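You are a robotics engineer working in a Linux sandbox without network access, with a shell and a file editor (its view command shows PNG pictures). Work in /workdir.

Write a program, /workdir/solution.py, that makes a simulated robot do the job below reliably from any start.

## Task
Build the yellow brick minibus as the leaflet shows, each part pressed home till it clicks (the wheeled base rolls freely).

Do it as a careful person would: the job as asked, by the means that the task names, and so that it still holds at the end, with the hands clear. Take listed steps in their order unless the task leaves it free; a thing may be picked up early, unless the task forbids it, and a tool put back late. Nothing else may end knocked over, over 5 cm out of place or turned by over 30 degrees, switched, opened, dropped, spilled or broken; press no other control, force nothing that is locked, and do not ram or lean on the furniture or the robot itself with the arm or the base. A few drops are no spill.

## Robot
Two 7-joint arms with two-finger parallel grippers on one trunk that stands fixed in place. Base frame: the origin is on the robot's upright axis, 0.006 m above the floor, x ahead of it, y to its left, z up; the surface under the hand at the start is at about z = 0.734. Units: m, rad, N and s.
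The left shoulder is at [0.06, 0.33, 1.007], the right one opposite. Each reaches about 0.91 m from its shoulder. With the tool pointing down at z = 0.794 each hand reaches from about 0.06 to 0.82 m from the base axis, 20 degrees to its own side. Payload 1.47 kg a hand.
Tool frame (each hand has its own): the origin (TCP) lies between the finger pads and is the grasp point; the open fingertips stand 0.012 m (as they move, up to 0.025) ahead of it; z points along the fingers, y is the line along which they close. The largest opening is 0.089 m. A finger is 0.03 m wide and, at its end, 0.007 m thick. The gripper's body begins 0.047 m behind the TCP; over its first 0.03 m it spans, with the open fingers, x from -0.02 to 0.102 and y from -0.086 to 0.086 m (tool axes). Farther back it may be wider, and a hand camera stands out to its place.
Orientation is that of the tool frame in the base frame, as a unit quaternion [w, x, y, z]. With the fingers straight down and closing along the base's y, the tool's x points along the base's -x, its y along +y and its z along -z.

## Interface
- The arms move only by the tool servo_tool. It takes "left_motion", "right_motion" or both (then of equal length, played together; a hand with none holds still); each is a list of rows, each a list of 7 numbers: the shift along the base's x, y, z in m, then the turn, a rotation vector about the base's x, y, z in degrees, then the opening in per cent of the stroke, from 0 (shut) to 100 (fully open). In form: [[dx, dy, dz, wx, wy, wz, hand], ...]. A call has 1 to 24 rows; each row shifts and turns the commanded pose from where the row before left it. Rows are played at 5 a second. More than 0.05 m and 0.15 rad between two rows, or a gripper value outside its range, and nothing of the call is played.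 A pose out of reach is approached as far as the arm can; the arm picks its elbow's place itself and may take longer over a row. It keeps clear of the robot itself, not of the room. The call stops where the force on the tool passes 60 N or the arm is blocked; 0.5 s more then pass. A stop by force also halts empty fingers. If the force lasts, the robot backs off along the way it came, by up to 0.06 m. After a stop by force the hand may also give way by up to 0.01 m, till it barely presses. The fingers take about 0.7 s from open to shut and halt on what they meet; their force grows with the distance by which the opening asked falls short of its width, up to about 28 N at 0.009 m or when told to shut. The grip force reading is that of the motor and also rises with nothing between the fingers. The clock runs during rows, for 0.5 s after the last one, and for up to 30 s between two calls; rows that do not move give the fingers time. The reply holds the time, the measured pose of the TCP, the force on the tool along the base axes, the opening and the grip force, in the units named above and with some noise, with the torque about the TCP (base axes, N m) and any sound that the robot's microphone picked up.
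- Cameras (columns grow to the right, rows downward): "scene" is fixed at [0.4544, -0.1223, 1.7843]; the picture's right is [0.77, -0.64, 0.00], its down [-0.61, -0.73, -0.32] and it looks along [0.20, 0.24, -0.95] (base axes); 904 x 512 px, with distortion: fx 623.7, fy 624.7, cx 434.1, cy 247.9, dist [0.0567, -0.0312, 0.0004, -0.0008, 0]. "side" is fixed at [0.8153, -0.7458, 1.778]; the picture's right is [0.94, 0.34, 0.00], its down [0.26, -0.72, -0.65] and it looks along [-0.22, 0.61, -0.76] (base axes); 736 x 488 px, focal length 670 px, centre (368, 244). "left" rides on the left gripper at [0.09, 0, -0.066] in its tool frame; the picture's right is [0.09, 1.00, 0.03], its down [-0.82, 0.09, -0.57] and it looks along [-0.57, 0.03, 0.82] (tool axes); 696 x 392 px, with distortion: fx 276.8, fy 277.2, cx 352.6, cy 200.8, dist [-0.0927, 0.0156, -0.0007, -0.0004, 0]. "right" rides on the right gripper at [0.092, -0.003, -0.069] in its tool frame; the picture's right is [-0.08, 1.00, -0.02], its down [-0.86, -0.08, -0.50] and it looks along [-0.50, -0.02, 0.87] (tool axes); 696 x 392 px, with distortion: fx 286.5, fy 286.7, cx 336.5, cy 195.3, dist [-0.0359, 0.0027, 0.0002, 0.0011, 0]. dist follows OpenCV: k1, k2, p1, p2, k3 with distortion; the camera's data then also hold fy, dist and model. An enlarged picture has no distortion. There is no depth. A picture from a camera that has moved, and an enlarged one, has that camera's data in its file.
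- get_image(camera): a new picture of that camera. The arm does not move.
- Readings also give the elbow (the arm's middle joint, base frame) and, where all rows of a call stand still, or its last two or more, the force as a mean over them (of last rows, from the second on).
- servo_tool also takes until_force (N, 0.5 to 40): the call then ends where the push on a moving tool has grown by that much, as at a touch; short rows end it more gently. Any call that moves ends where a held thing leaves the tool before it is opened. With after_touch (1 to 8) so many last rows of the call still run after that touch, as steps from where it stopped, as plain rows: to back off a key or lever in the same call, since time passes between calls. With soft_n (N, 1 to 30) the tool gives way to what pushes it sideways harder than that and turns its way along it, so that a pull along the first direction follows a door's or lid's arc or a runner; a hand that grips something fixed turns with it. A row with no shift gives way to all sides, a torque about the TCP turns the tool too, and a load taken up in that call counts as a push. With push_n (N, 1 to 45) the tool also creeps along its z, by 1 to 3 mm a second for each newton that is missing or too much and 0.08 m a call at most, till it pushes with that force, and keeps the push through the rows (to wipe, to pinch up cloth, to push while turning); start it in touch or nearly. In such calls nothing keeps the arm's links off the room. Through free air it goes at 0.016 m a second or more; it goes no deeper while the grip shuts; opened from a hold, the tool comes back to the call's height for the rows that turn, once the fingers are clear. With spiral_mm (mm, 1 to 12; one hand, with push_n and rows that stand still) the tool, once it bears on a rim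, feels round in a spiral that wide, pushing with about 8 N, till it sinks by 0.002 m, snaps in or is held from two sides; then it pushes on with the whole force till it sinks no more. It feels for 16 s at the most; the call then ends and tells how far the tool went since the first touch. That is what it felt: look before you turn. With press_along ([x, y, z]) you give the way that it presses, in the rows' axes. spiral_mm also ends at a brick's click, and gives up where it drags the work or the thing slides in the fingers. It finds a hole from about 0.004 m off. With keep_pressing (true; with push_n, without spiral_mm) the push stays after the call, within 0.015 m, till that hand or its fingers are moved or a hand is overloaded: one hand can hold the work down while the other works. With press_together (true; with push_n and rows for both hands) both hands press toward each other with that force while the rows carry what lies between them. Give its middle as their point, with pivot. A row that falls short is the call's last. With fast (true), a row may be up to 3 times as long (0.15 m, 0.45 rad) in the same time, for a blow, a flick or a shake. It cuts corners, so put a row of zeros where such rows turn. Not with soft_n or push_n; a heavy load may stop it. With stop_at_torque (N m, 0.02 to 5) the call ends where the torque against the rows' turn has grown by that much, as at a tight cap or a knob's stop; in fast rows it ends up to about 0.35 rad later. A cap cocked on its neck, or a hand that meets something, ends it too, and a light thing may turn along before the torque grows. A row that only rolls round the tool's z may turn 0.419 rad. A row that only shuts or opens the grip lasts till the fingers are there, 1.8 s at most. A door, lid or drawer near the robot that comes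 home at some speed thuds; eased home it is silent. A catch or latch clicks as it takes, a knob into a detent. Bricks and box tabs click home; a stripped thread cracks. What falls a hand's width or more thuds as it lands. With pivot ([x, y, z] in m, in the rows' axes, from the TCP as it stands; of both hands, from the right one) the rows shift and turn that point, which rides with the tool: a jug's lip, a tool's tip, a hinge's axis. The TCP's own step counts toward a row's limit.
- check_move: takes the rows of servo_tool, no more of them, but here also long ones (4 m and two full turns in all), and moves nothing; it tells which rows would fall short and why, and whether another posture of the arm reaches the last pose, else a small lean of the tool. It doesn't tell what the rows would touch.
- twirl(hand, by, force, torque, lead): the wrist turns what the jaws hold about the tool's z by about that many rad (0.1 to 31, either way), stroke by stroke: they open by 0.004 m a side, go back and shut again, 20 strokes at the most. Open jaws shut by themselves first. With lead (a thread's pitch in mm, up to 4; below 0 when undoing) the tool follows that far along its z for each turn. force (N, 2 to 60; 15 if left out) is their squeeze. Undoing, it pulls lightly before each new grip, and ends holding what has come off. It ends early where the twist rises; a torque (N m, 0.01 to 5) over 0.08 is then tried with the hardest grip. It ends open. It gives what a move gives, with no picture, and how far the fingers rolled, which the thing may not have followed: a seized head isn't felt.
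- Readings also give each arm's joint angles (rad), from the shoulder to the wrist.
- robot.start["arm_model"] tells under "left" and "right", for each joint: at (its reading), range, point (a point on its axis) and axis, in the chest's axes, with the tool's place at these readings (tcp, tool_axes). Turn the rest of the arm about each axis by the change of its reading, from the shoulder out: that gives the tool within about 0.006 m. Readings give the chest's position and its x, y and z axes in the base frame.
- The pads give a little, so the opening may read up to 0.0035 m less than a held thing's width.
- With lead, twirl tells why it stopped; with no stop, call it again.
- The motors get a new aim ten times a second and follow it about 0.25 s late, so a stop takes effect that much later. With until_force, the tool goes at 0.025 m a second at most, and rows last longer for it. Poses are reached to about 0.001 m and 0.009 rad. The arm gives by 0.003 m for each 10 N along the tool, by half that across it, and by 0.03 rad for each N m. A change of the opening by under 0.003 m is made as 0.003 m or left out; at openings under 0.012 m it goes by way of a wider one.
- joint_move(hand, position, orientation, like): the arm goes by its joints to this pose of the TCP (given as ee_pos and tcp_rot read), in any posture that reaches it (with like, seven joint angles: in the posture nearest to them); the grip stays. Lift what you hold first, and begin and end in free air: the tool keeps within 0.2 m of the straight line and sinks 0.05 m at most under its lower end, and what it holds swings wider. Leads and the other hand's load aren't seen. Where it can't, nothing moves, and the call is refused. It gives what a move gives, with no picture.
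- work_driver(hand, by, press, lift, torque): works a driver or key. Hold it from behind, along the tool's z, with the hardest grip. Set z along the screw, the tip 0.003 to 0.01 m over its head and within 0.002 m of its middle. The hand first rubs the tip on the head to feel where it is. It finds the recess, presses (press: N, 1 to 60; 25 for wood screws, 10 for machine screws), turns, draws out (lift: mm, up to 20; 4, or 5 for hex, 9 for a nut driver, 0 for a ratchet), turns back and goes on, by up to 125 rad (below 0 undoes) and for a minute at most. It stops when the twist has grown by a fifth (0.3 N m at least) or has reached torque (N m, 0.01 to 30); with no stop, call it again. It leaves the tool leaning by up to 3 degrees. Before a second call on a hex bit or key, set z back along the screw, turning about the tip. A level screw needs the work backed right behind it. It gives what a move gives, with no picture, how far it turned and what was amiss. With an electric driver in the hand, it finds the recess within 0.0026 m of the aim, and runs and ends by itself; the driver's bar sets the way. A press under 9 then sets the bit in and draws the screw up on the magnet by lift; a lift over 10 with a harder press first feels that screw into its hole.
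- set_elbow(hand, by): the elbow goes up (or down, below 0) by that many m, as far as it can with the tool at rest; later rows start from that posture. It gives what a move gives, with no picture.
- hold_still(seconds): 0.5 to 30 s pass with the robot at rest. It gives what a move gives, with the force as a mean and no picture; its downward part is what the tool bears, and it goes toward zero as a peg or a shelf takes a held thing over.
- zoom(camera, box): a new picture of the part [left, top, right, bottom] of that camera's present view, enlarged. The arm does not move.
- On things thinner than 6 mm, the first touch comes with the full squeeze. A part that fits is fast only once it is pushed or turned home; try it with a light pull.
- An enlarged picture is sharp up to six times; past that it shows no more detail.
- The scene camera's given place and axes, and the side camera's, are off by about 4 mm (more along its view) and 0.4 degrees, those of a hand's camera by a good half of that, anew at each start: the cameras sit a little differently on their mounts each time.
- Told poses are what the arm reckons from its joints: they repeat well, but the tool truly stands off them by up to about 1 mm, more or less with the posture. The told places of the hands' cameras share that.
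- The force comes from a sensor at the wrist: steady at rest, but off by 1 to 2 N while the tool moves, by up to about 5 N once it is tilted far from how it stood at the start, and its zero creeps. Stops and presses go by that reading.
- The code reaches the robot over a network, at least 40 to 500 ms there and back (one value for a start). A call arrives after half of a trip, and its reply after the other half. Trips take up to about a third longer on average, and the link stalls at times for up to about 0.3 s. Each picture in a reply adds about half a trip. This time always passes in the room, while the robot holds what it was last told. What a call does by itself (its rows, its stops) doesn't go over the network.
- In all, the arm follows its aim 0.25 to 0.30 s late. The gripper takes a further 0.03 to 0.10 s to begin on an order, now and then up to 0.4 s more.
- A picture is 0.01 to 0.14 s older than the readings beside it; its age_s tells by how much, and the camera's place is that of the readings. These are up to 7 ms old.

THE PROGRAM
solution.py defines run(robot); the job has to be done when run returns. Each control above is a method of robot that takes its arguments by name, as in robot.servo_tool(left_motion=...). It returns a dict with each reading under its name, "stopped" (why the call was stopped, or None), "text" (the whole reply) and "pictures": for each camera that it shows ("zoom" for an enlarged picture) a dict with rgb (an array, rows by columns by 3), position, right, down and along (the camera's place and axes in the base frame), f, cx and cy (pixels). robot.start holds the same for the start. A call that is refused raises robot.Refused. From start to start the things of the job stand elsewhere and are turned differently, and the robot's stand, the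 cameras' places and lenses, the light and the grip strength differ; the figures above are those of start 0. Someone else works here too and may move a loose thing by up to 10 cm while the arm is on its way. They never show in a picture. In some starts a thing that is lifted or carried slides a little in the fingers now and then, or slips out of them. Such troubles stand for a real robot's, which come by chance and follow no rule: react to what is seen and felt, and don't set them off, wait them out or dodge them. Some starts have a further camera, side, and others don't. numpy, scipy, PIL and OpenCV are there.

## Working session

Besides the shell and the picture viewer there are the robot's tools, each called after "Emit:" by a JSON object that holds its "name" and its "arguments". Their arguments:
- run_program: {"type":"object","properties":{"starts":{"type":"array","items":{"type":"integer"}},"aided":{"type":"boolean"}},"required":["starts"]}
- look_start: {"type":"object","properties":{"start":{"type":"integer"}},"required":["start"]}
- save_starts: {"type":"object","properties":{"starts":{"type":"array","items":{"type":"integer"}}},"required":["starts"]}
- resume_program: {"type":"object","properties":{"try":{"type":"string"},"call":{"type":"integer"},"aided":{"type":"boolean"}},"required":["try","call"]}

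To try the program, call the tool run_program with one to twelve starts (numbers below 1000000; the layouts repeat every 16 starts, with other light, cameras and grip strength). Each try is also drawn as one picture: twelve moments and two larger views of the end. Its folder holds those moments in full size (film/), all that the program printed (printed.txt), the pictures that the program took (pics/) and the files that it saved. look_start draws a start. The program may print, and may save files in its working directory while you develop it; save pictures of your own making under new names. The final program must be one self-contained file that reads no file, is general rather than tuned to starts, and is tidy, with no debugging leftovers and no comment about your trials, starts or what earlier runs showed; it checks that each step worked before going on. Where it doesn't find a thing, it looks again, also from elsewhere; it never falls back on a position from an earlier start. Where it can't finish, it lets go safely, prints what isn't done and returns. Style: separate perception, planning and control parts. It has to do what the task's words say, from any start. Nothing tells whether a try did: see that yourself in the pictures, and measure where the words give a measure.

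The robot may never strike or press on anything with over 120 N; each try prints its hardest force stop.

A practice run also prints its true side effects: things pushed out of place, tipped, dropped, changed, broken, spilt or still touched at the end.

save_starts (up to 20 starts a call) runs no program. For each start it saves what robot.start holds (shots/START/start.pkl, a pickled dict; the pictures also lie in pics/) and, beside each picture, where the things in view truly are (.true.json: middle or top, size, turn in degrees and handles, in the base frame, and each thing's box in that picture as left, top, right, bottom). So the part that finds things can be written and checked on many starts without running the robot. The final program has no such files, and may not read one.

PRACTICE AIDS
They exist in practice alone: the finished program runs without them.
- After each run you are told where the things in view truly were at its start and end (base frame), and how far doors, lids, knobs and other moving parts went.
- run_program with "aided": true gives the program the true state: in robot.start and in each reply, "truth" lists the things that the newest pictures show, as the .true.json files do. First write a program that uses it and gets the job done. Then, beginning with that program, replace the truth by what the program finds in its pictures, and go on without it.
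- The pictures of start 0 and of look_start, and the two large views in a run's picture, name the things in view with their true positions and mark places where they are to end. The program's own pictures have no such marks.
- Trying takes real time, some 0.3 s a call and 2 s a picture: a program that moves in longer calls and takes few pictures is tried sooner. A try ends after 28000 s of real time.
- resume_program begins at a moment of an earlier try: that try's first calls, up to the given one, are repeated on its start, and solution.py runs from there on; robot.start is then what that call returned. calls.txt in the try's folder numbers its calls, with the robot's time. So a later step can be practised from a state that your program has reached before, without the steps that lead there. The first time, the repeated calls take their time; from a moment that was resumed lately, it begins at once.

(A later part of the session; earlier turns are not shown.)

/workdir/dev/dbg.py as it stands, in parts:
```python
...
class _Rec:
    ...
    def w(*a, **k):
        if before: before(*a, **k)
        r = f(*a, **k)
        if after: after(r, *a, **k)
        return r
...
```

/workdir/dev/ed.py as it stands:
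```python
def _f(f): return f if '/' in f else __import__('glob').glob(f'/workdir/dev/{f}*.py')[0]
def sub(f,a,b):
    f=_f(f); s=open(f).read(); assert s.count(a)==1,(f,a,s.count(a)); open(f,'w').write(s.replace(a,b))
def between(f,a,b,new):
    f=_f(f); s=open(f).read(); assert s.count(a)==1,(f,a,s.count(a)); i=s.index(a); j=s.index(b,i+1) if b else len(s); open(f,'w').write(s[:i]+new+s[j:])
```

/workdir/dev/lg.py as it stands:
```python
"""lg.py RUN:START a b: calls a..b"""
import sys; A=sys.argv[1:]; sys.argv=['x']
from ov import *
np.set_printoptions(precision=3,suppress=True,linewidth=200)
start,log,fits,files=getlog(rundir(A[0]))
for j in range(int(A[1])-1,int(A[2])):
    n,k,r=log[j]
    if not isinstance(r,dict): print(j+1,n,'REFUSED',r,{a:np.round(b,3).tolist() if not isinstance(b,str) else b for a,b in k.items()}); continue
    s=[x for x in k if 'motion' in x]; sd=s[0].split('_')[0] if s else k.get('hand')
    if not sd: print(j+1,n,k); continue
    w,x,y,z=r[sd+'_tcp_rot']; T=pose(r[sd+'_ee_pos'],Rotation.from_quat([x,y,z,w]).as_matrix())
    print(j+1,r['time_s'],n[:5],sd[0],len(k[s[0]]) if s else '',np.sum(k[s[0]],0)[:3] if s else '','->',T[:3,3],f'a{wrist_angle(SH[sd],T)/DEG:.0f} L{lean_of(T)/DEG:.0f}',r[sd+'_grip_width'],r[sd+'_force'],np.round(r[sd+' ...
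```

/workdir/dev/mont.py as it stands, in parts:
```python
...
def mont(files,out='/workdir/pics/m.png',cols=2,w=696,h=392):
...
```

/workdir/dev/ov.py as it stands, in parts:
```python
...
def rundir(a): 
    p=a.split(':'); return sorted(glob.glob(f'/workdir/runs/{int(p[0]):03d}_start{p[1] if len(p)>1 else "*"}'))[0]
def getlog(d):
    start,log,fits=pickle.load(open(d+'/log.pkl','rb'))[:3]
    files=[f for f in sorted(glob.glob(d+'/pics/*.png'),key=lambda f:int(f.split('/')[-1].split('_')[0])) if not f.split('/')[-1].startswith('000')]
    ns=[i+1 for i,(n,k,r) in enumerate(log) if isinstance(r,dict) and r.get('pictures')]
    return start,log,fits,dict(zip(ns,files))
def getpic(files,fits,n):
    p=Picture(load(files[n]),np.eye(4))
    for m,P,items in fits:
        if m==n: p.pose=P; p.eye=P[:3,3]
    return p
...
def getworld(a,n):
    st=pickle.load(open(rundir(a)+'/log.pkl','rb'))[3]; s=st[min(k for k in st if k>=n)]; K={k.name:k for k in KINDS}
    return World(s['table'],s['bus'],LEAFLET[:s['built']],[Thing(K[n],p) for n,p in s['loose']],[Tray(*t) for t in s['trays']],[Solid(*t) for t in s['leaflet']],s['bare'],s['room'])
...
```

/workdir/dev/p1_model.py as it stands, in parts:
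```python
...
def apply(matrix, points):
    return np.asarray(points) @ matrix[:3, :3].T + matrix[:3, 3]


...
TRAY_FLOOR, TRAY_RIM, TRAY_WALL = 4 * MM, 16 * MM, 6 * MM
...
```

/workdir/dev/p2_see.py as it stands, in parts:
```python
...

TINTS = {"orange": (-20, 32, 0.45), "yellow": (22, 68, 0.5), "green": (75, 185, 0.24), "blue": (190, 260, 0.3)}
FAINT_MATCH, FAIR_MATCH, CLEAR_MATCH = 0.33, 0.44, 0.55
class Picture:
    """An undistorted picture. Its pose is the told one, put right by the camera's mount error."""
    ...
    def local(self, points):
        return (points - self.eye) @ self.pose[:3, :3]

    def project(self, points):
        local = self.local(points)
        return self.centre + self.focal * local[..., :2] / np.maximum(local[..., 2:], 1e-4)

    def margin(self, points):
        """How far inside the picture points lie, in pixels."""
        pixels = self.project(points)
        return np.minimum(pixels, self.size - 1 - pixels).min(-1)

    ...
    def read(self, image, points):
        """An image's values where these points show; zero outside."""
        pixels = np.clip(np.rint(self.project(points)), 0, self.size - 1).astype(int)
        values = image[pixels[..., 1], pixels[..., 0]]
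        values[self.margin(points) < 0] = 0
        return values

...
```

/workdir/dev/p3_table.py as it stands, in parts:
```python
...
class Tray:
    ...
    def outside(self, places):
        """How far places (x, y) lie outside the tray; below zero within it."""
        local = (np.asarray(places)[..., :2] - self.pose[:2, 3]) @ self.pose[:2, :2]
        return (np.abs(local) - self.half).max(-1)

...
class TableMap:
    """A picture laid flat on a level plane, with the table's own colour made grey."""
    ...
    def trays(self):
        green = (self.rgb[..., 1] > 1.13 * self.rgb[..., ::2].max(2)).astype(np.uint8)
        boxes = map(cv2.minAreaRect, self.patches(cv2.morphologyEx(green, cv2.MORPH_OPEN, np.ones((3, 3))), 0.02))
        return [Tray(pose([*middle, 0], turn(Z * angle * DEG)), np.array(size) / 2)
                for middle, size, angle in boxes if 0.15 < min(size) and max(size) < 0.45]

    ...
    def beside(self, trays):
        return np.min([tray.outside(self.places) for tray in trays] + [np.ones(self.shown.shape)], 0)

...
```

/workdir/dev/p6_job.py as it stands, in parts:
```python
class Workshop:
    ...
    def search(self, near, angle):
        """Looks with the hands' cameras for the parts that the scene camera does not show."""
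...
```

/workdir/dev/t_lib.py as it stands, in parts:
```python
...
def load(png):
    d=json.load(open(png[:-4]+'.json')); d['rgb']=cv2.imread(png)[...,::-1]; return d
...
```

View /workdir/runs/028_start62/film.png

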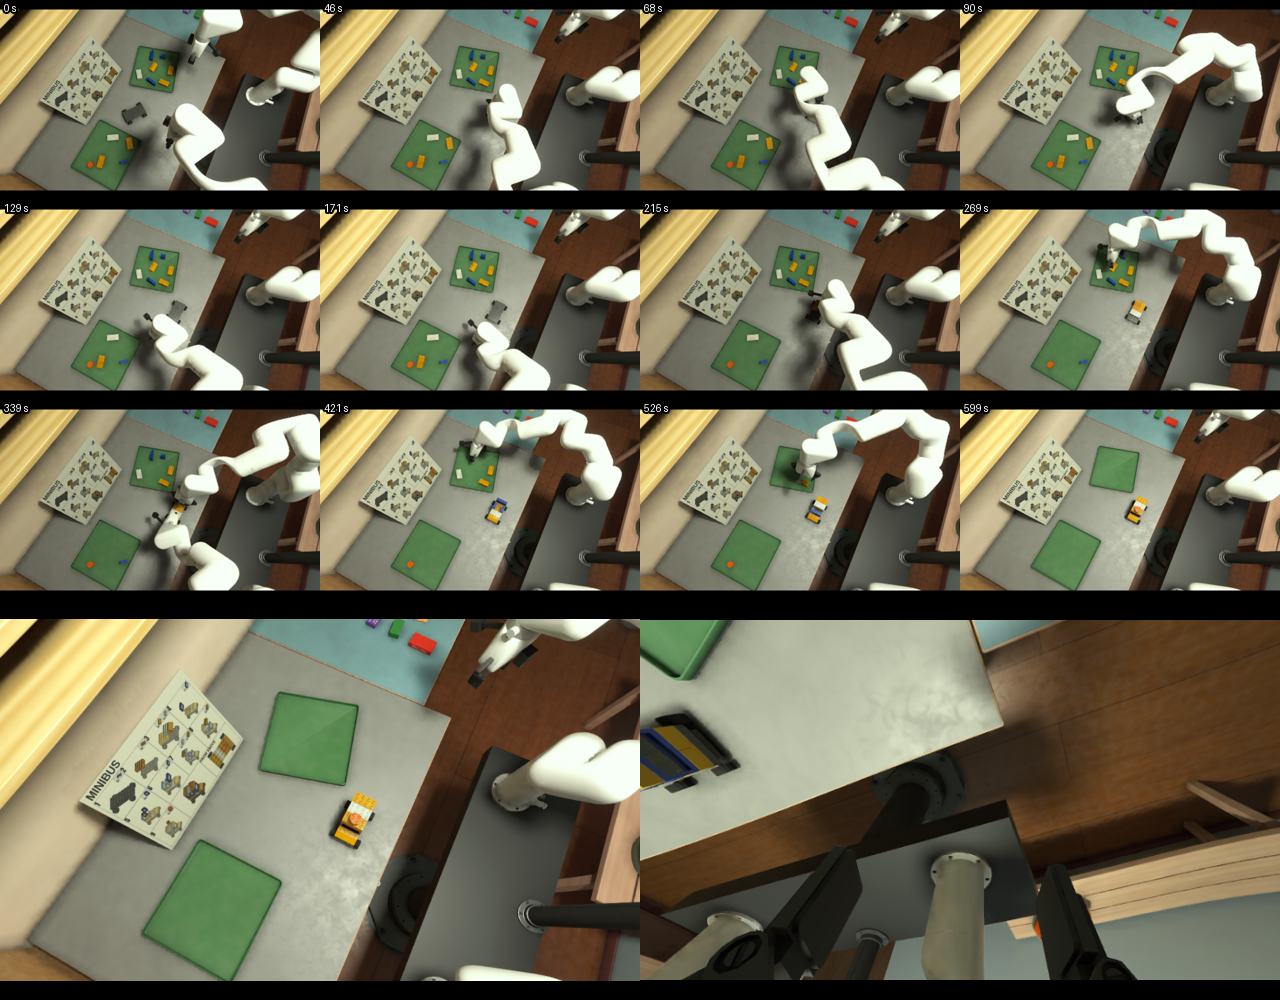

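```bash
cd /workdir && sed -n '/^ 5[0-9] /,/^ 9[0-9] /p' runs/028_start62/printed.txt | cut -c1-200 | head -24; echo; awk '$1>=108 && $1<=135' runs/028_start64/printed.txt | cut -c1-200 | head -20; echo;  awk '$1>=335 && $1<=385' runs/028_start65/printed.txt | cut -c1-220 | head -60
```

```text
 58    98   detect ['yellow br 0.72', 'wide wind 0.72', 'yellow br 0.70', 'yellow br 0.70', 'yellow br 0.72', 'yellow sl 0.72', 'white bri 0.67', 'white bri 0.67', 'orange ro 0.71', 'wide wind 0.69', 
 58    98   detect []
 58    98   pick right cost 9.0 direct False w 16 open 34 at [ 681.8 -109.8  761.2] h169.1 t0.0 grasp [ 4.5 -0.  15.7] h180.0 t14.0
 58    98 STEP 0 right floor brick
 58    98   pick left cost 1.1 direct True w 32 open 50 at [614.6 288.5 752.3] h129.6 t0.0 grasp [ 0.   0.  21.5] h180.0 t0.0
 60   112   detect ['white bri 0.73', 'small win 0.75']
 60   112   close 0.73 [-0.12  1.9   1.  ][0.  0.  0.1] up [ 0. -0.  1.]
 60   112   pick left cost 1.0 direct True w 32 open 50 at [614.5 290.3 753.3] h129.7 t0.0 grasp [ 0.   0.  21.5] h180.0 t0.0
 64   119   took w 31.9 err [0.05 0.02 0.1 ][-0.21  0.1  -0.01] F [-0.1  0.   0.1]
 67   124 SETBACK the yellow brick does not show in the hand
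Setback: the yellow brick does not show in the hand.
 67   124   staging [496.  168.  748.3] h159.6 t0.4 up [ 0.   -0.01  1.  ]
 82   140   detect ['yellow br 0.72', 'wide wind 0.72', 'yellow br 0.70', 'yellow br 0.70', 'yellow sl 0.72', 'white bri 0.67', 'white bri 0.67', 'orange ro 0.72', 'wide wind 0.69', 'small win 0.71', 
 82   140   detect []
 84   153   SEATED q 0.15 0.67 [ 1.66 -5.69  2.8 ][ 1.7 -0.   0. ] bus [456.1  -2.3 765.2] h90.4 t0.1 right floor brick
 86   156   SEATED q 0.10 0.70 [-0.39  0.31  4.33][ 0.9 -0.1  0.8] bus [455.6  -2.4 765.3] h90.3 t0.3 right floor brick
 86   156   CHECKED 0 clicks 0 missing []
 86   156 STEP 0 right floor brick
 86   156   pick left cost 0.8 direct True w 32 open 50 at [469.1 177.3 747.6] h157.7 t0.0 grasp [ 0.   0.  21.5] h180.0 t0.0
 90   165   detect []

108   220      press [ 5.  -4.1 14.7 -0.8 -1.4  0.2] [-0.4  1.9 -3.6  0.1 -0.2  0.1] [-0.5   0.1   0.5  -0.06 -0.07  0.  ]
112   225   SEATED q 0.74 0.70 [ 0.01 -0.04 -0.02][ 0.1 -0.1 -0. ] bus [413.   -1.7 760.7] h89.9 t0.2 left floor brick
112   225 STEP 2 white floor brick
112   225   pick left cost 2.7 direct True w 64 open 82 at [665.8   3.6 745. ] h59.2 t0.0 grasp [ 0.   5.8 16.9] h-90.0 t14.0
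114   229   detect ['wide wind 0.75', 'wide wind 0.75', 'small win 0.69']
114   229   close 0.60 [-0.25 -1.19  3.15][-0.   0.  -0.2] up [0. 0. 1.]
114   229   pick left cost 2.7 direct True w 64 open 82 at [665.5   2.4 748.1] h59.0 t0.0 grasp [ 0.   5.8 16.9] h-90.0 t14.0
118   240   took w 66.9 err [ 2.06  1.11 -4.57][0.2  0.6  0.35] F [0.7 0.8 6.1]
121   246 SETBACK the white brick does not show in the hand
121   246   staging [408.  168.  744.8] h125.4 t0.4 up [ 0.   -0.01  1.  ]

336   543   sight q 0.67 0.66 off [-0.53 -0.14  7.05][-0.1 -0.   0.4] dheld [0.12 0.49 0.64][-0.1 -0.3  0. ] bus [448.1  -9.4 767.6] h-90.1 t0.2 F [0.1 0.1 0.1]
338   544   sight q 0.67 0.67 off [ 0.58 -0.19  3.34][ 0.4 -0.1 -0.2] dheld [-0.01 -0.03 -0.23][0.  0.1 0. ] bus [448.   -8.6 767.6] h-90.2 t0.2 F [-0.5  0.   3.5]
338   544   PRESS 28.0
339   546      press [-1.5  1.1 -4.   0.2  0.2  0. ] [-0.3  0.6 -0.1 -0.1  0.1 -0.1] [-2.2   0.2  10.6   0.12 -0.07 -0.01]
340   547      press [-2.   0.7 -4.   0.3  0.   0.1] [-0.3  0.2 -0.4  0.2 -0.  -0. ] [ 1.  -0.1 14.4  0.1  0.1  0. ]
341   548      press [-0.7  0.9 -4.   0.1  0.3 -0. ] [-0.4  0.3 -1.6 -0.  -0.3 -0. ] [ 0.3  -0.1  18.8   0.02  0.02  0.02]
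342   549      press [-0.9  0.8 -4.   0.2  0.4  0. ] [-0.1  0.9 -5.3  0.3  0.   0.2] [ 2.2  -0.1  17.8  -0.05 -0.02  0.  ]
343   550      press [-0.3  0.4 -4.  -0.1  0.2 -0.1] [-0.1  1.6 -8.8  0.2  0.3  0.1] [ 1.8   0.1  18.8  -0.02 -0.07 -0.04]
344   551      press [ 5.4 -2.9 13.1 -0.3 -1.4 -0.1] [-1.1  1.5 -8.7  0.2  0.1  0.2] [ 0.4  -0.3   0.7   0.02 -0.07 -0.01]
345   551   sight q 0.68 0.68 off [ 0.61 -1.19  3.46][ 0.1  0.9 -0.1] dheld [-1.76  0.82 -0.39][-0.3 -1.1 -0.2] bus [448.1  -6.5 767.4] h-90.1 t0.2 F [ 0.4 -0.3  0.7]
347   552   sight q 0.66 0.63 off [-0.04  0.26  7.3 ][-0.2  0.3 -0.1] dheld [-0.23  0.54 -0.18][-0.1  0.1 -0. ] bus [448.   -6.5 767.6] h-90.1 t0.3 F [-0.2 -0.3  0. ]
349   554   sight q 0.68 0.67 off [-0.04  0.5   3.46][ 0.4 -0.2 -0.1] dheld [ 0.21 -0.38  0.07][ 0.1 -0.2  0.1] bus [448.   -6.9 767.6] h-90.1 t0.2 F [0.6 0.  3.4]
349   554   PRESS 28.0
350   556      press [-1.   1.1 -4.   0.2  0.1 -0. ] [ 0.3  0.7 -0.3  0.4 -0.3 -0.1] [ 0.1   0.    9.    0.04 -0.12 -0.05]
351   556    ! ['heard: pop'] None
351   556      press [-1.5  0.6 -4.  -0.1  0.3  0.1] [ 0.2  0.2 -0.7  0.2 -0.5  0.2] [ 0.    0.1  14.5   0.09 -0.23 -0.13]
352   557      press [-1.4  1.  -4.   0.1  0.4 -0.2] [ 0.2  0.3 -2.4 -0.1 -0.5 -0.3] [ 1.1  -0.1  15.9   0.05 -0.17 -0.15]
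353   558    ! ['heard: click, pop'] None
353   558      press [-1.   0.8 -4.   0.3  0.4  0.2] [ -2.3   3.3 -11.8   0.5   0.7   0.1] [ 3.4  -0.2  11.7  -0.02 -0.12 -0.04]
354   560    ! ['heard: pop'] None
354   560      press [ 3.4 -0.8  6.4 -0.3 -0.8  0. ] [ -2.    3.8 -12.    0.4   0.6   0.2] [-0.4   0.2   0.6   0.   -0.02  0.  ]
355   560   sight q 0.54 0.62 off [ 0.19 -0.52  0.93][ 1.7  0.2 -0.7] dheld [-3.88  1.69  1.68][ 1.1 -0.3  0.8] bus [447.4  -3.4 767.6] h-90.1 t0.1 F [-0.4  0.2  0.6]
359   564   SEATED q 0.77 0.70 [-0.36 -1.29 -0.3 ][ 0.3  0.  -0. ] bus [447.8  -3.2 767.6] h-89.9 t0.2 white roof brick
362   573   PRESS 34
363   574      press [-1.3  1.1 -4.   0.1  0.2  0. ] [-0.6  1.2  0.  -0.2 -0.3  0. ] [ 1.4  -0.1   5.8   0.02  0.02 -0.01]
364   575    ! ['heard: click, click, click'] None
364   575      press [-0.3  0.2 -4.   0.3  0.5 -0. ] [ 0.6 -0.4 -0.5  0.  -0.3  0.1] [ 1.5  -0.3  10.8   0.03  0.03  0.01]
365   576      press [ 2.1 -1.7  7.5 -0.5 -1.   0.1] [-0.6  0.1 -0.4  0.  -0.3  0.1] [ 0.2   0.2   1.   -0.02  0.03  0.  ]
368   580   SEATED q 0.69 0.75 [ 0.07 -0.58 -0.59][-0.   0.1  0. ] bus [447.7  -3.7 767. ] h-89.8 t0.2 white roof brick
368   580 STEP 10 front roof brick
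368   580   pick left cost 2.3 direct True w 64 open 82 at [710.7 309.3 753.5] h14.7 t0.0 grasp [ 0.  14.  13.9] h90.0 t0.0
371   586   detect []
371   586   close 0.76 [ 1.4  -2.33  0.36][-0.   0.  -0.7] up [ 0. -0.  1.]
371   586   pick left cost 2.5 direct True w 64 open 82 at [712.1 307.  753.9] h14.0 t0.0 grasp [ 0.  14.  13.9] h90.0 t0.0
375   595   took w 63.6 err [ 0.24 -0.33 -0.09][ 0.07  0.09 -0.01] F [-0.1  0.2 -0.1]
379   604   sight q 0.64 0.65 off [ 3.16  1.05 39.69][-0.   0.  -0.4] dheld [-0.74 -0.72  0.01][-0.   0.1  0.2] bus [447.9  -3.7 767. ] h-89.9 t0.3 F [ 0.1  0.2 -0.4]
382   608   sight q 0.64 0.70 off [ 0.93 -0.1   8.12][-0.  -0.1  0.2] dheld [ 0.45  0.3  -0.17][0.  0.1 0.1] bus [447.6  -3.5 766.9] h-89.9 t0.4 F [ 0.  -0.2  0.2]
384   610   sight q 0.65 0.71 off [0.11 0.13 3.19][-0.   0.1  0. ] dheld [-0.42 -0.27  0.4 ][ 0.1 -0.1 -0.1] bus [447.7  -3.8 766.6] h-89.8 t0.3 F [-0.5  0.3  3.2]
384   610   PRESS 28.0
385   611      press [-1.4  1.3 -4.   0.1  0.2 -0. ] [ 0.3  1.3 -2.7 -0.1 -0.4  0.1] [ 1.    0.3   5.1  -0.01 -0.03 -0.03]
```

```bash
cd /workdir/dev && cat ov.py | head -60; python3 ov.py 28:62 60 67 && cp ../pics/m.png ../pics/m1.png; python3 ov.py 28:64 114 121 && cp ../pics/m.png ../pics/m2.png; python3 - <<'E'
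import cv2,numpy as np
a,b=cv2.imread('/workdir/pics/m1.png'),cv2.imread('/workdir/pics/m2.png'); print(a.shape,b.shape)
cv2.imwrite('/workdir/pics/m.png',np.vstack([a,b]))
E
python3 lg.py 28:62 60 67 | cut -c1-220;  python3 lg.py 28:64 114 121 | cut -c1-220
```

```text
"""ov.py RUN[_startN] n n ... [-r raw]: overlays of logged fits -> pics/m.png"""
from t_lib import *
def rundir(a): 
    p=a.split(':'); return sorted(glob.glob(f'/workdir/runs/{int(p[0]):03d}_start{p[1] if len(p)>1 else "*"}'))[0]
def getlog(d):
    start,log,fits=pickle.load(open(d+'/log.pkl','rb'))[:3]
    files=[f for f in sorted(glob.glob(d+'/pics/*.png'),key=lambda f:int(f.split('/')[-1].split('_')[0])) if not f.split('/')[-1].startswith('000')]
    ns=[i+1 for i,(n,k,r) in enumerate(log) if isinstance(r,dict) and r.get('pictures')]
    return start,log,fits,dict(zip(ns,files))
def getpic(files,fits,n):
    p=Picture(load(files[n]),np.eye(4))
    for m,P,items in fits:
        if m==n: p.pose=P; p.eye=P[:3,3]
    return p
if __name__=='__main__':
    d=rundir(sys.argv[1]); start,log,fits,files=getlog(d); out=[]; K={k.name:k for k in KINDS}
    for n in [int(a) for a in sys.argv[2:] if a.isdigit()]:
        p=getpic(files,fits,n); its=[]
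        for m,P,items in fits:
            if m==n and '-r' not in sys.argv: its+=[(shape_of(K[k]) if isinstance(k,str) else bus_shape(tuple(LEAFLET[i] for i in k)),T,f'{q:.2f}') for k,T,q in items]
        im=p.rgb.astype('uint8').copy()
        for it in its: overlay(p,[it],[o[0].solids[0].moved(o[1]) for o in its if o is not it and o[0] is not it[0]],im)
        cv2.putText(im,str(n),(5,18),0,0.6,(0,255,255),2); out.append(im)
    if len(out)>4: mont(out,cols=3,w=580,h=327)
    else: mont(out,cols=min(2,len(out)))
def getworld(a,n):
    st=pickle.load(open(rundir(a)+'/log.pkl','rb'))[3]; s=st[min(k for k in st if k>=n)]; K={k.name:k for k in KINDS}
    return World(s['table'],s['bus'],LEAFLET[:s['built']],[Thing(K[n],p) for n,p in s['loose']],[Tray(*t) for t in s['trays']],[Solid(*t) for t in s['leaflet']],s['bare'],s['room'])
SH={'left':np.array([.06,.33,1.007]),'right':np.array([.06,-.33,1.007])}
(392, 1392, 3) (392, 1392, 3)
60 zoom {'camera': 'left', 'box': [149, 0, 525, 338]}
61 114.0 servo l 4 [-0.001  0.003 -0.019] -> [0.615 0.291 0.825] a-46 L0 0.0496 [0.1, -0.2, -0.1]   
62 116.8 servo l 11 [-0.    -0.001 -0.045] -> [0.614 0.29  0.78 ] a-46 L0 0.0496 [0.2, -0.2, 0.1]   
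63 118.2 servo l 4 [ 0.     0.001 -0.005] -> [0.614 0.29  0.774] a-46 L0 0.0496 [0.1, -0.2, 0.2]   
64 119.3 servo l 1 [0. 0. 0.] -> [0.615 0.29  0.775] a-46 L0 0.0319 [0.1, -0.2, 0.2]   
65 120.3 servo l 2 [0.    0.    0.053] -> [0.615 0.29  0.828] a-46 L0 0.0319 [0.2, 0.1, -0.5]   
66 123.7 servo l 13 [-0.143 -0.325  0.003] -> [ 0.472 -0.035  0.831] a-49 L-0 0.0319 [0.0, 0.0, -0.5]   
67 zoom {'camera': 'left', 'box': [202, 122, 456, 369]}
114 zoom {'camera': 'left', 'box': [147, 2, 530, 373]}
115 232.6 servo l 4 [-0.    -0.001 -0.017] -> [0.661 0.006 0.815] a-3 L14 0.0817 [0.1, 0.0, 0.4]   
116 235.6 servo l 10 [-0.    -0.    -0.045] -> [0.661 0.005 0.77 ] a-3 L14 0.0817 [0.3, 0.2, 0.4]   
117 237.7 servo l 2 [-0.     0.    -0.005] -> [0.66  0.006 0.765] a-3 L14 0.0821 [0.8, 1.5, 1.4]   
118 239.8 servo l 1 [0. 0. 0.] -> [0.661 0.004 0.77 ] a-3 L15 0.0669 [1.0, 1.0, 6.5]   
119 242.4 servo l 4 [0.    0.    0.063] -> [0.66  0.007 0.828] a-3 L14 0.0669 [0.1, 0.1, 0.3]   
120 245.5 servo l 11 [-0.249  0.015  0.008] -> [0.411 0.022 0.836] a-49 L14 0.0669 [0.4, 0.2, 0.4]   
121 zoom {'camera': 'left', 'box': [232, 117, 457, 328]}
```

View /workdir/pics/m.png

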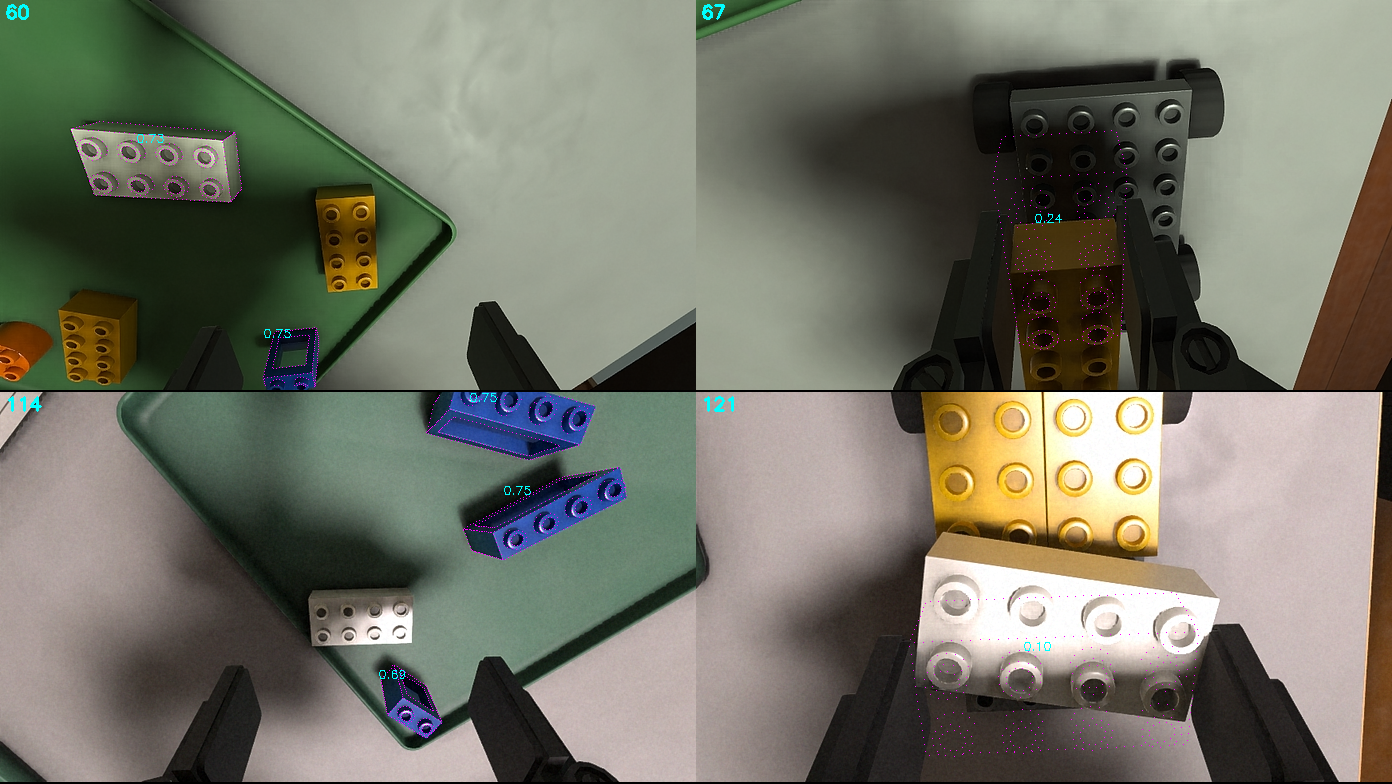

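```bash
cd /workdir/dev && cat > t20.py <<'E'
import sys; A=sys.argv[1:]; sys.argv=['x']
from ov import *
a='28:64'; start,log,fits,files=getlog(rundir(a)); w=getworld(a,112); ims=[]
n0=max(n for n in files if n<70 and log[n-1][1].get('camera')=='scene' and log[n-1][1]['box'][2]-log[n-1][1]['box'][0]>800)
st=pickle.load(open(rundir(a)+'/log.pkl','rb'))[3][112]
for p in (getpic(files,fits,114),Picture(load(files[n0]),st['scene'])):
    im=p.rgb.astype('uint8').copy()
    for t in w.trays:
        for inset in (0,TRAY_WALL):
            c=apply(t.pose,np.c_[np.array([[1,1],[1,-1],[-1,-1],[-1,1]])*(t.half-inset),np.full(4,w.table+TRAY_RIM)])
            pts=np.vstack([np.linspace(c[i],c[(i+1)%4],200) for i in range(4)]); pts=pts[(p.margin(pts)>0)&(p.local(pts)[:,2]>0.01)]
            for u,v in np.rint(p.project(pts)).astype(int): im[v,u]=(255,0,255)
    ims.append(im)
mont(ims,cols=2)
E
python3 t20.py
```

```text
(no output)
```

View /workdir/pics/m.png

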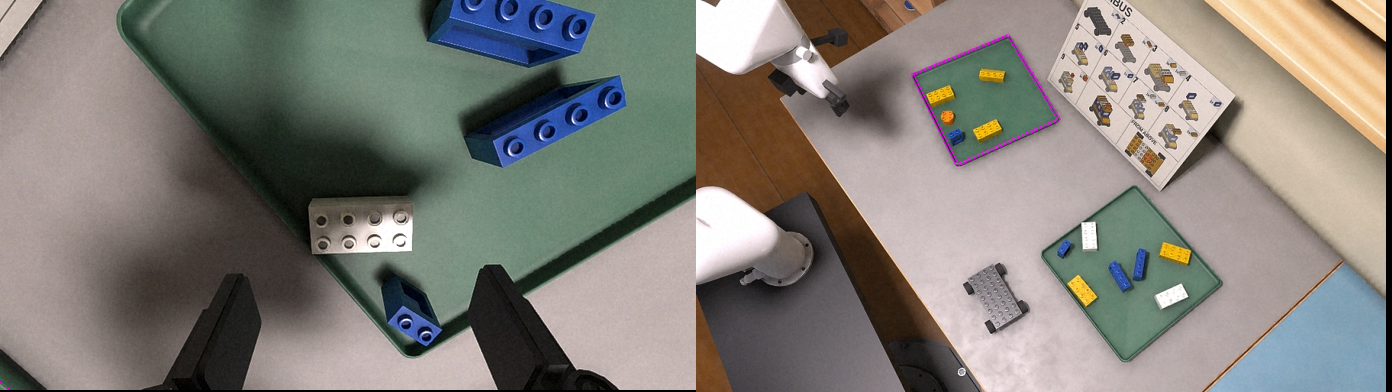

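```bash
cd /workdir/dev && cat > t21.py <<'E'
import sys; A=sys.argv[1:]; sys.argv=['x']
from ov import *
import os
def overviews():
    if os.path.exists('/tmp/ovs.pkl') and '-f' not in A: return pickle.load(open('/tmp/ovs.pkl','rb'))
    out={}
    for d in sorted(glob.glob('/workdir/runs/0[2-9]*_start*')):
        try: start,log,fits,files=getlog(d); st=pickle.load(open(d+'/log.pkl','rb'))[3]
        except Exception: continue
        if not st: continue
        n=min(st); ns=[m for m in files if m<=n and log[m-1][1].get('camera')=='scene' and 'box' in log[m-1][1] and log[m-1][1]['box'][2]-log[m-1][1]['box'][0]>800]
        if ns and 'scene' in st[n]: out[d.split('start')[-1]]=(files[max(ns)],st[n]['scene'],st[n]['table'],st[n]['bus'])
    pickle.dump(out,open('/tmp/ovs.pkl','wb')); return out
if __name__=='__main__':
  for s,(f,m,t,bus) in overviews().items():
    tm=TableMap(Picture(load(f),m),t+.75*TRAY_RIM); tr=tm.trays(); r=tm.rgb[...,1]/tm.rgb[...,::2].max(2)
    print(s,[(np.sort(x.half*2000).round().tolist(),np.percentile(r[x.outside(tm.places)<-.01],[25,50]).round(2).tolist()) for x in tr], np.percentile(r[tm.shown&(tm.beside(tr)>.01)],[90,99]).round(2))
    if s=='64': cv2.imwrite('/workdir/pics/m.png',np.hstack([np.clip(tm.rgb[...,::-1],0,255),np.dstack([np.clip((r-1)*800,0,255)]*3)]))
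E
python3 t21.py -f
```

```text
20 [([289.0, 305.0], [1.12, 1.29]), ([288.0, 302.0], [1.22, 1.24])] [1.   1.01]
21 [([285.0, 301.0], [1.23, 1.28]), ([286.0, 305.0], [1.29, 1.32])] [1.   1.01]
22 [([290.0, 307.0], [1.26, 1.35]), ([290.0, 303.0], [1.32, 1.36])] [1.   1.01]
24 [([287.0, 303.0], [1.21, 1.33]), ([287.0, 302.0], [1.25, 1.27])] [1.   1.01]
25 [([286.0, 300.0], [1.25, 1.28]), ([284.0, 301.0], [1.14, 1.25])] [1.   1.01]
26 [([286.0, 302.0], [1.19, 1.2]), ([286.0, 301.0], [1.18, 1.22])] [1.   1.01]
28 [([290.0, 303.0], [1.26, 1.33]), ([290.0, 303.0], [1.38, 1.42])] [1.   1.01]
34 [([286.0, 301.0], [1.23, 1.26]), ([286.0, 302.0], [1.24, 1.27])] [1.   1.01]
35 [([287.0, 301.0], [1.27, 1.29]), ([286.0, 300.0], [1.25, 1.31])] [1.   1.01]
39 [([284.0, 304.0], [1.17, 1.18]), ([282.0, 299.0], [1.13, 1.16])] [1.   1.01]
43 [([288.0, 303.0], [1.27, 1.32]), ([288.0, 303.0], [1.28, 1.31])] [1.   1.01]
46 [([287.0, 303.0], [1.34, 1.38]), ([287.0, 302.0], [1.22, 1.28])] [1.   1.01]
32 [([287.0, 306.0], [1.24, 1.26]), ([286.0, 302.0], [1.15, 1.18])] [1.   1.01]
33 [([286.0, 304.0], [1.17, 1.29]), ([286.0, 300.0], [1.21, 1.22])] [1.   1.01]
45 [([288.0, 304.0], [1.33, 1.37]), ([288.0, 303.0], [1.31, 1.37])] [1.   1.03]
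47 [([287.0, 302.0], [1.22, 1.26]), ([286.0, 301.0], [1.23, 1.25])] [1.   1.01]
49 [([288.0, 304.0], [1.34, 1.45]), ([289.0, 304.0], [1.35, 1.39])] [1.   1.01]
50 [([288.0, 302.0], [1.32, 1.36]), ([288.0, 304.0], [1.33, 1.37])] [1.   1.01]
52 [([287.0, 303.0], [1.09, 1.21]), ([286.0, 298.0], [1.17, 1.19])] [1.   1.01]
53 [([288.0, 303.0], [1.27, 1.33]), ([288.0, 303.0], [1.27, 1.29])] [1.   1.01]
54 [([284.0, 301.0], [1.17, 1.2]), ([278.0, 303.0], [1.03, 1.2])] [1.   1.01]
55 [([286.0, 304.0], [1.29, 1.31]), ([286.0, 301.0], [1.2, 1.29])] [1.   1.02]
56 [([290.0, 306.0], [1.26, 1.37]), ([289.0, 303.0], [1.25, 1.29])] [1.   1.01]
57 [([287.0, 302.0], [1.36, 1.39]), ([286.0, 300.0], [1.25, 1.31])] [1.   1.01]
58 [([287.0, 302.0], [1.31, 1.33]), ([288.0, 304.0], [1.29, 1.37])] [1.   1.01]
59 [([288.0, 301.0], [1.2, 1.23]), ([286.0, 301.0], [1.17, 1.2])] [1.   1.01]
60 [([288.0, 301.0], [1.17, 1.22]), ([290.0, 302.0], [1.24, 1.27])] [1.   1.01]
61 [([287.0, 301.0], [1.24, 1.28]), ([286.0, 302.0], [1.25, 1.27])] [1.   1.02]
62 [([288.0, 307.0], [1.19, 1.39]), ([287.0, 301.0], [1.36, 1.4])] [1.   1.03]
63 [([289.0, 305.0], [1.39, 1.42]), ([288.0, 302.0], [1.32, 1.39])] [1.   1.01]
64 [([282.0, 300.0], [1.16, 1.18])] [1.01 1.16]
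65 [([288.0, 304.0], [1.26, 1.33]), ([289.0, 304.0], [1.28, 1.3])] [1.   1.02]
66 [([288.0, 302.0], [1.3, 1.33]), ([287.0, 302.0], [1.33, 1.37])] [1.   1.01][ WARN:0@8.511] global loadsave.cpp:1063 imwrite_ Unsupported depth image for selected encoder is fallbacked to CV_8U.
```

View /workdir/pics/m.png

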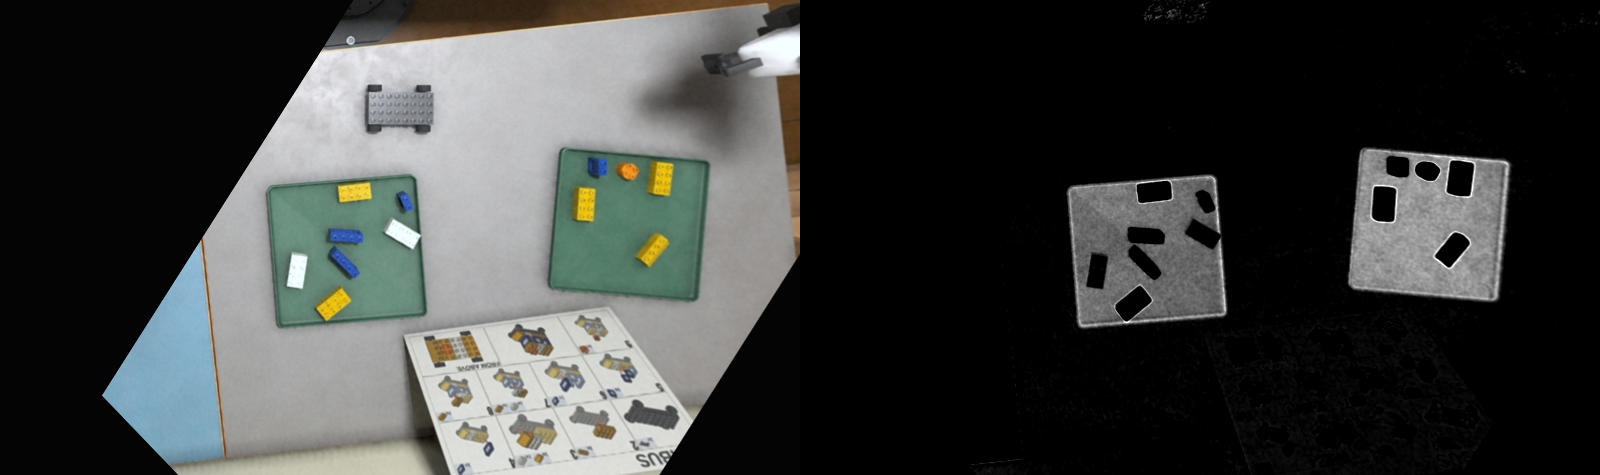

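```bash
cd /workdir/dev && python3 - <<'E'
from ed import *
sub('p3','''        green = (self.rgb[..., 1] > 1.13 * self.rgb[..., ::2].max(2)).astype(np.uint8)
''','''        greenness = self.rgb[..., 1] / self.rgb[..., ::2].max(2) - 1
        green = (greenness > 0.45 * np.median(np.r_[greenness[greenness > 0.04], 0.2])).astype(np.uint8)
''')
sub('p2','"green": (75, 185, 0.24), ','')
E
grep -n '"green"' p*.py; python3 t21.py | cut -c1-100 | awk '{print $1,$2,$3,$6,$7}' | tr '\n' ';'
```

```text
20 [([289.0, 306.0], ([288.0, 302.0],;21 [([285.0, 301.0], ([286.0, 305.0],;22 [([289.0, 306.0], ([290.0, 300.0],;24 [([287.0, 303.0], ([287.0, 302.0],;25 [([286.0, 300.0], ([285.0, 301.0],;26 [([287.0, 304.0], ([287.0, 302.0],;28 [([289.0, 302.0], ([289.0, 302.0],;34 [([286.0, 301.0], ([286.0, 302.0],;35 [([287.0, 301.0], ([286.0, 300.0],;39 [([288.0, 307.0], ([286.0, 302.0],;43 [([288.0, 303.0], ([288.0, 303.0],;46 [([286.0, 302.0], ([286.0, 302.0],;32 [([289.0, 307.0], ([289.0, 303.0],;33 [([286.0, 304.0], ([286.0, 300.0],;45 [([288.0, 302.0], ([287.0, 303.0],;47 [([288.0, 302.0], ([286.0, 302.0],;49 [([288.0, 302.0], ([286.0, 300.0],;50 [([287.0, 301.0], ([287.0, 303.0],;52 [([288.0, 305.0], ([287.0, 300.0],;53 [([287.0, 302.0], ([288.0, 303.0],;54 [([286.0, 303.0], ([279.0, 305.0],;55 [([286.0, 304.0], ([286.0, 301.0],;56 [([289.0, 305.0], ([288.0, 303.0],;57 [([285.0, 299.0], ([286.0, 301.0],;58 [([286.0, 301.0], ([287.0, 303.0],;59 [([288.0, 302.0], ([287.0, 301.0],;60 [([289.0, 302.0], ([291.0, 303.0],;61 [([287.0, 301.0], ([286.0, 302.0],;62 [([286.0, 305.0], ([285.0, 299.0],;63 [([287.0, 301.0], ([287.0, 304.0],;64 [([286.0, 304.0], ([286.0, 300.0],;65 [([286.0, 302.0], ([288.0, 304.0],;66 [([287.0, 301.0], ([286.0, 302.0],;[ WARN:0@7.150] global loadsave.cpp:1063 imwrite_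 Unsupported depth image for selected encoder is fallbacked to CV_8U.
```

```bash
cd /workdir/dev && cat > s2.py <<'E'
import sys,glob,re,numpy as np
rows=[]
for r in sys.argv[1].split(','):
  for d in sorted(glob.glob(f'/workdir/runs/{int(r):03d}_start*')):
    L=open(d+'/printed.txt').read().split('\n'); step=-1; w=0
    for i,l in enumerate(L):
        m=re.search(r'STEP (\d+)',l)
        if m: step=int(m[1])
        m=re.search(r'took w ([\d.]+)',l)
        if m: w=float(m[1])
        if 'PRESS' in l and 'sight' in L[i-1]:
            v=np.array(re.search(r'off \[([^\]]*)\]\[([^\]]*)\]',L[i-1]).expand(r'\1 \2').split(),float); F=np.array(re.search(r'F \[([^\]]*)\]',L[i-1])[1].split(),float)
            j=i+1; snd=''; P=[]
            while 'press' in L[j] or '!' in L[j]:
                if '!' in L[j]: snd+=L[j]
                else: P.append([np.array(x.split(),float) for x in re.findall(r'\[([^\]]*)\]',L[j])])
                j+=1
            after=re.search(r'(?:off|SEATED q \S+ \S+) \[([^\]]*)\]',L[j]); az=float(after[1].split()[2]) if after else np.nan
            rows.append((d.split('/')[-1],l.split()[0],step,w,v,F,snd.count('click'),snd.count('pop'),az,P,float(l.split()[-1])))
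for d,n,step,w,v,F,c,p,az,P,most in rows:
    if (c==0 and az>2.7) or p or len(sys.argv)>2 and step==int(sys.argv[2]):
        print(d[1:3]+d[9:],n,'S',step,'w',round(w),v,'F',F[2],'c',c,'p',p,'after',az,'most',round(most),' '.join(f'{x[1][2]:.1f}/{x[2][2]:.0f}' for x in P[:-1]))
ok=np.array([r[4] for r in rows if r[6] and not r[7]]); print(len(rows),len(ok),np.percentile(np.hypot(ok[:,0],ok[:,1]),[50,75,90,97]),np.percentile(ok[:,2],[10,50,90,97]))
E
python3 s2.py 27,28 9
```

```text
2753 71 S 0 w 32 [-0.23 -0.09  3.75  0.1   0.1   0.2 ] F 4.5 c 1 p 1 after 0.35 most 31 -0.2/10 -0.3/14 -2.9/16 -3.3/22 -6.0/22
2753 246 S 6 w 32 [ 0.72  0.66  3.81  0.2  -0.1  -0.1 ] F 4.1 c 0 p 0 after 3.86 most 14 0.0/8 0.0/14
2753 333 S 9 w 64 [ 0.2   0.39  3.32 -0.1   0.    0.  ] F 4.1 c 0 p 0 after 0.86 most 28 -0.6/8 -3.3/10 -3.6/15 -8.1/14
2754 105 S 0 w 32 [-0.17 -0.07  3.6  -0.2  -0.   -0.1 ] F 3.2 c 0 p 0 after 2.82 most 31 -0.2/9 -0.3/15 -0.5/20 -0.6/26 -0.8/31
2754 209 S 3 w 64 [ 0.49 -0.02  3.84 -0.1  -0.3  -0.  ] F 3.8 c 0 p 0 after 3.02 most 30 -0.2/10 -0.2/16 -0.4/23 -0.6/29
2755 83 S 0 w 32 [-0.37 -0.24  3.98  0.3   0.3   0.2 ] F 3.9 c 0 p 0 after 3.11 most 31 -0.2/9 -0.4/15 -0.5/20 -0.8/27 -0.8/29 -0.8/31
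2755 298 S 6 w 32 [ 0.31  1.    3.89  0.5  -0.    0.  ] F 4.8 c 0 p 0 after 3.89 most 14 0.0/10 0.0/12 0.0/16
2755 385 S 9 w 64 [-0.41  0.1   2.81 -0.   -0.3  -0.1 ] F 3.5 c 1 p 0 after -0.32 most 28 -0.2/9 -0.5/13 -3.1/15
2755 408 S 10 w 64 [ 0.74  0.48  4.13  0.2  -0.4  -0.4 ] F 3.7 c 0 p 0 after 4.09 most 28 -0.1/9 0.0/15 -0.1/20 -0.1/29
2756 302 S 9 w 64 [ 0.28  0.17  3.36 -0.1  -0.2  -0.1 ] F 2.3 c 1 p 0 after 0.09 most 28 -0.6/7 -3.5/9
2757 181 S 4 w 64 [ 0.15 -0.04  2.92  0.2  -0.    0.1 ] F 2.9 c 1 p 1 after -0.33 most 28 -0.6/8 -3.4/12
2757 220 S 5 w 32 [ 0.69  0.18  3.9   0.2  -0.1   0.  ] F 3.3 c 0 p 0 after 3.9 most 14 0.0/9 0.0/13
2757 251 S 6 w 32 [-0.55 -0.44  4.01 -0.2   0.1   0.1 ] F 4.5 c 0 p 0 after 4.04 most 14 0.0/11 -0.1/13
2757 353 S 9 w 64 [ 0.08 -1.07  3.69 -0.3  -0.2   0.1 ] F 1.9 c 2 p 2 after -0.15 most 28 -0.3/7 -1.3/11 -8.0/9
2758 259 S 7 w 64 [ 0.53  0.34  3.98 -0.1  -0.4  -0.2 ] F 5.4 c 0 p 0 after 3.91 most 28 0.0/10 0.0/16 -0.1/21 -0.3/27
2758 269 S 7 w 64 [0.58 0.54 4.13 0.2  0.1  0.1 ] F 3.2 c 0 p 0 after 3.77 most 28 -0.1/11 -0.2/14 -0.4/21 -0.4/26 -0.8/28
2758 335 S 9 w 64 [ 0.43 -0.06  3.16 -0.1  -0.2   0.  ] F 2.6 c 1 p 0 after -0.1 most 28 -0.7/8 -3.4/10
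2759 103 S 1 w 64 [-0.87 -0.35  4.07 -0.   -0.1  -0.  ] F 3.4 c 0 p 0 after 4.06 most 30 -0.1/10 0.1/16 0.1/19 -0.2/27 -0.3/30
2759 363 S 9 w 64 [ 0.    0.38  3.57 -0.3   0.1  -0.  ] F 3.0 c 2 p 0 after 0.19 most 28 -0.7/7 -3.4/9
2760 77 S 0 w 32 [-0.13 -0.02  3.57  0.9  -0.1  -0.1 ] F 5.1 c 0 p 0 after 3.36 most 31 -0.1/10 -0.2/15 -0.3/21 -0.6/27 -0.6/29 -0.7/32
2760 189 S 3 w 64 [ 0.54 -0.02  3.8  -0.2  -0.2  -0.2 ] F 3.5 c 0 p 0 after 2.77 most 30 -0.2/9 -0.5/16 -0.6/21 -0.7/28 -1.0/28 -1.1/30
2760 297 S 5 w 32 [ 0.87 -0.66  3.91 -0.1   0.   -0.5 ] F 5.8 c 0 p 0 after 3.93 most 14 0.0/10 -0.2/14
2760 305 S 5 w 32 [-0.88  0.61  3.82 -0.   -0.1  -0.1 ] F 3.2 c 0 p 0 after 4.51 most 14 0.0/9 -0.1/12 -0.1/15
2861 210 S 5 w 32 [ 0.95  0.7   3.8   0.1  -0.   -0.1 ] F 4.7 c 0 p 0 after 3.74 most 14 -0.1/11 0.0/13
2861 316 S 9 w 64 [ 0.75  0.5   4.13  0.3   0.1  -0.3 ] F 5.4 c 0 p 0 after 1.93 most 28 0.1/12 -0.2/19 -0.4/27
2861 325 S 9 w 64 [-0.33 -0.3   1.83 -0.1   0.8   0.  ] F 0.2 c 1 p 0 after -0.06 most 28 -2.2/5 -3.9/9 -4.2/15
2862 342 S 9 w 64 [-0.68 -1.12  3.69 -0.1  -0.3   0.1 ] F 4.1 c 1 p 0 after -0.33 most 28 -0.2/12 -0.4/19 -1.3/26 -2.0/26 -2.6/26 -10.9/14
2863 207 S 5 w 32 [-0.41  1.33  4.01  0.1  -0.1  -0.1 ] F 5.1 c 0 p 0 after 3.99 most 14 0.0/10 0.1/13
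2863 215 S 5 w 32 [-0.02 -0.26  2.92  0.3   0.3  -0.3 ] F 2.6 c 1 p 1 after -0.09 most 14 -2.7/4
2863 265 S 7 w 64 [ 1.32  0.72  3.93  0.1  -0.5  -0.3 ] F 4.8 c 0 p 0 after 3.83 most 28 -0.1/11 -0.1/16 0.0/24 -0.1/26 -0.6/30
2863 345 S 9 w 64 [-0.14  0.17  3.24  0.2   0.    0.1 ] F 3.8 c 1 p 0 after 0.46 most 28 -2.8/6
2863 381 S 10 w 64 [ 0.89 -0.7   3.31  0.3  -0.    0.1 ] F 3.5 c 0 p 0 after 3.29 most 28 -0.1/10 -0.1/17 -0.1/24 -0.1/26 -0.2/31
2863 392 S 10 w 64 [ 0.67 -0.72  3.31  0.1   0.    0.1 ] F 4.1 c 0 p 0 after 3.3 most 28 -0.1/10 0.0/16 0.0/23 -0.1/29
2864 283 S 7 w 64 [ 1.2  -0.46  3.89 -0.1   0.2  -0.2 ] F 4.0 c 0 p 0 after 3.8 most 28 0.0/11 0.0/19 0.0/24 -0.2/28
2864 368 S 9 w 64 [-0.24 -0.34  3.61 -0.3  -0.   -0.2 ] F 5.1 c 1 p 0 after -1.17 most 28 -3.1/6
2865 193 S 5 w 32 [ 0.22  0.77  4.03  0.5  -0.1  -0.4 ] F 4.6 c 0 p 0 after 4.0 most 14 0.0/11 0.0/13
2865 201 S 5 w 32 [-0.22  0.64  3.96  0.2  -0.1   0.2 ] F 3.0 c 0 p 0 after 3.95 most 14 0.1/9 0.0/14
2865 209 S 5 w 32 [-0.79  0.09  3.92  0.3  -0.2   0.1 ] F 3.6 c 0 p 0 after 3.8 most 14 0.0/10 -0.3/14
2865 217 S 5 w 32 [ 1.34  0.52  3.98  0.6  -0.2   0.1 ] F 2.8 c 0 p 0 after 3.91 most 14 -0.2/10 -0.2/14
2865 225 S 5 w 32 [-0.35  1.01  3.91  0.4  -0.1   0.  ] F 5.6 c 0 p 0 after 3.92 most 14 0.0/10 -0.2/13
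2865 233 S 5 w 32 [-1.09  0.26  3.94  0.2  -0.2   0.1 ] F 3.8 c 0 p 0 after 4.88 most 14 -0.1/9 -0.1/13
2865 338 S 9 w 64 [ 0.58 -0.19  3.34  0.4  -0.1  -0.2 ] F 3.5 c 0 p 0 after 3.46 most 28 -0.1/11 -0.4/14 -1.6/19 -5.3/18 -8.8/19
2865 349 S 9 w 64 [-0.04  0.5   3.46  0.4  -0.2  -0.1 ] F 3.4 c 1 p 3 after 0.93 most 28 -0.3/9 -0.7/14 -2.4/16 -11.8/12
2866 73 S 0 w 64 [ 0.05 -0.15  3.36 -0.1   0.    0.1 ] F 4.6 c 0 p 0 after 2.75 most 31 -0.2/9 -0.3/15 -0.5/20 -2.5/23 -2.7/28 -2.9/30
2866 342 S 5 w 32 [-0.46  0.77  4.07 -0.   -0.4   0.2 ] F 3.1 c 0 p 0 after 4.02 most 14 0.0/12 0.0/13
2866 459 S 9 w 64 [ 0.35 -0.    3.1   0.4  -0.4  -0.1 ] F 3.0 c 1 p 0 after -0.32 most 27 -0.4/7 -1.5/13 -3.2/15
183 137 [0.25019992 0.40311289 0.53202998 0.83320162] [2.686  3.19   3.648  3.8752]
```

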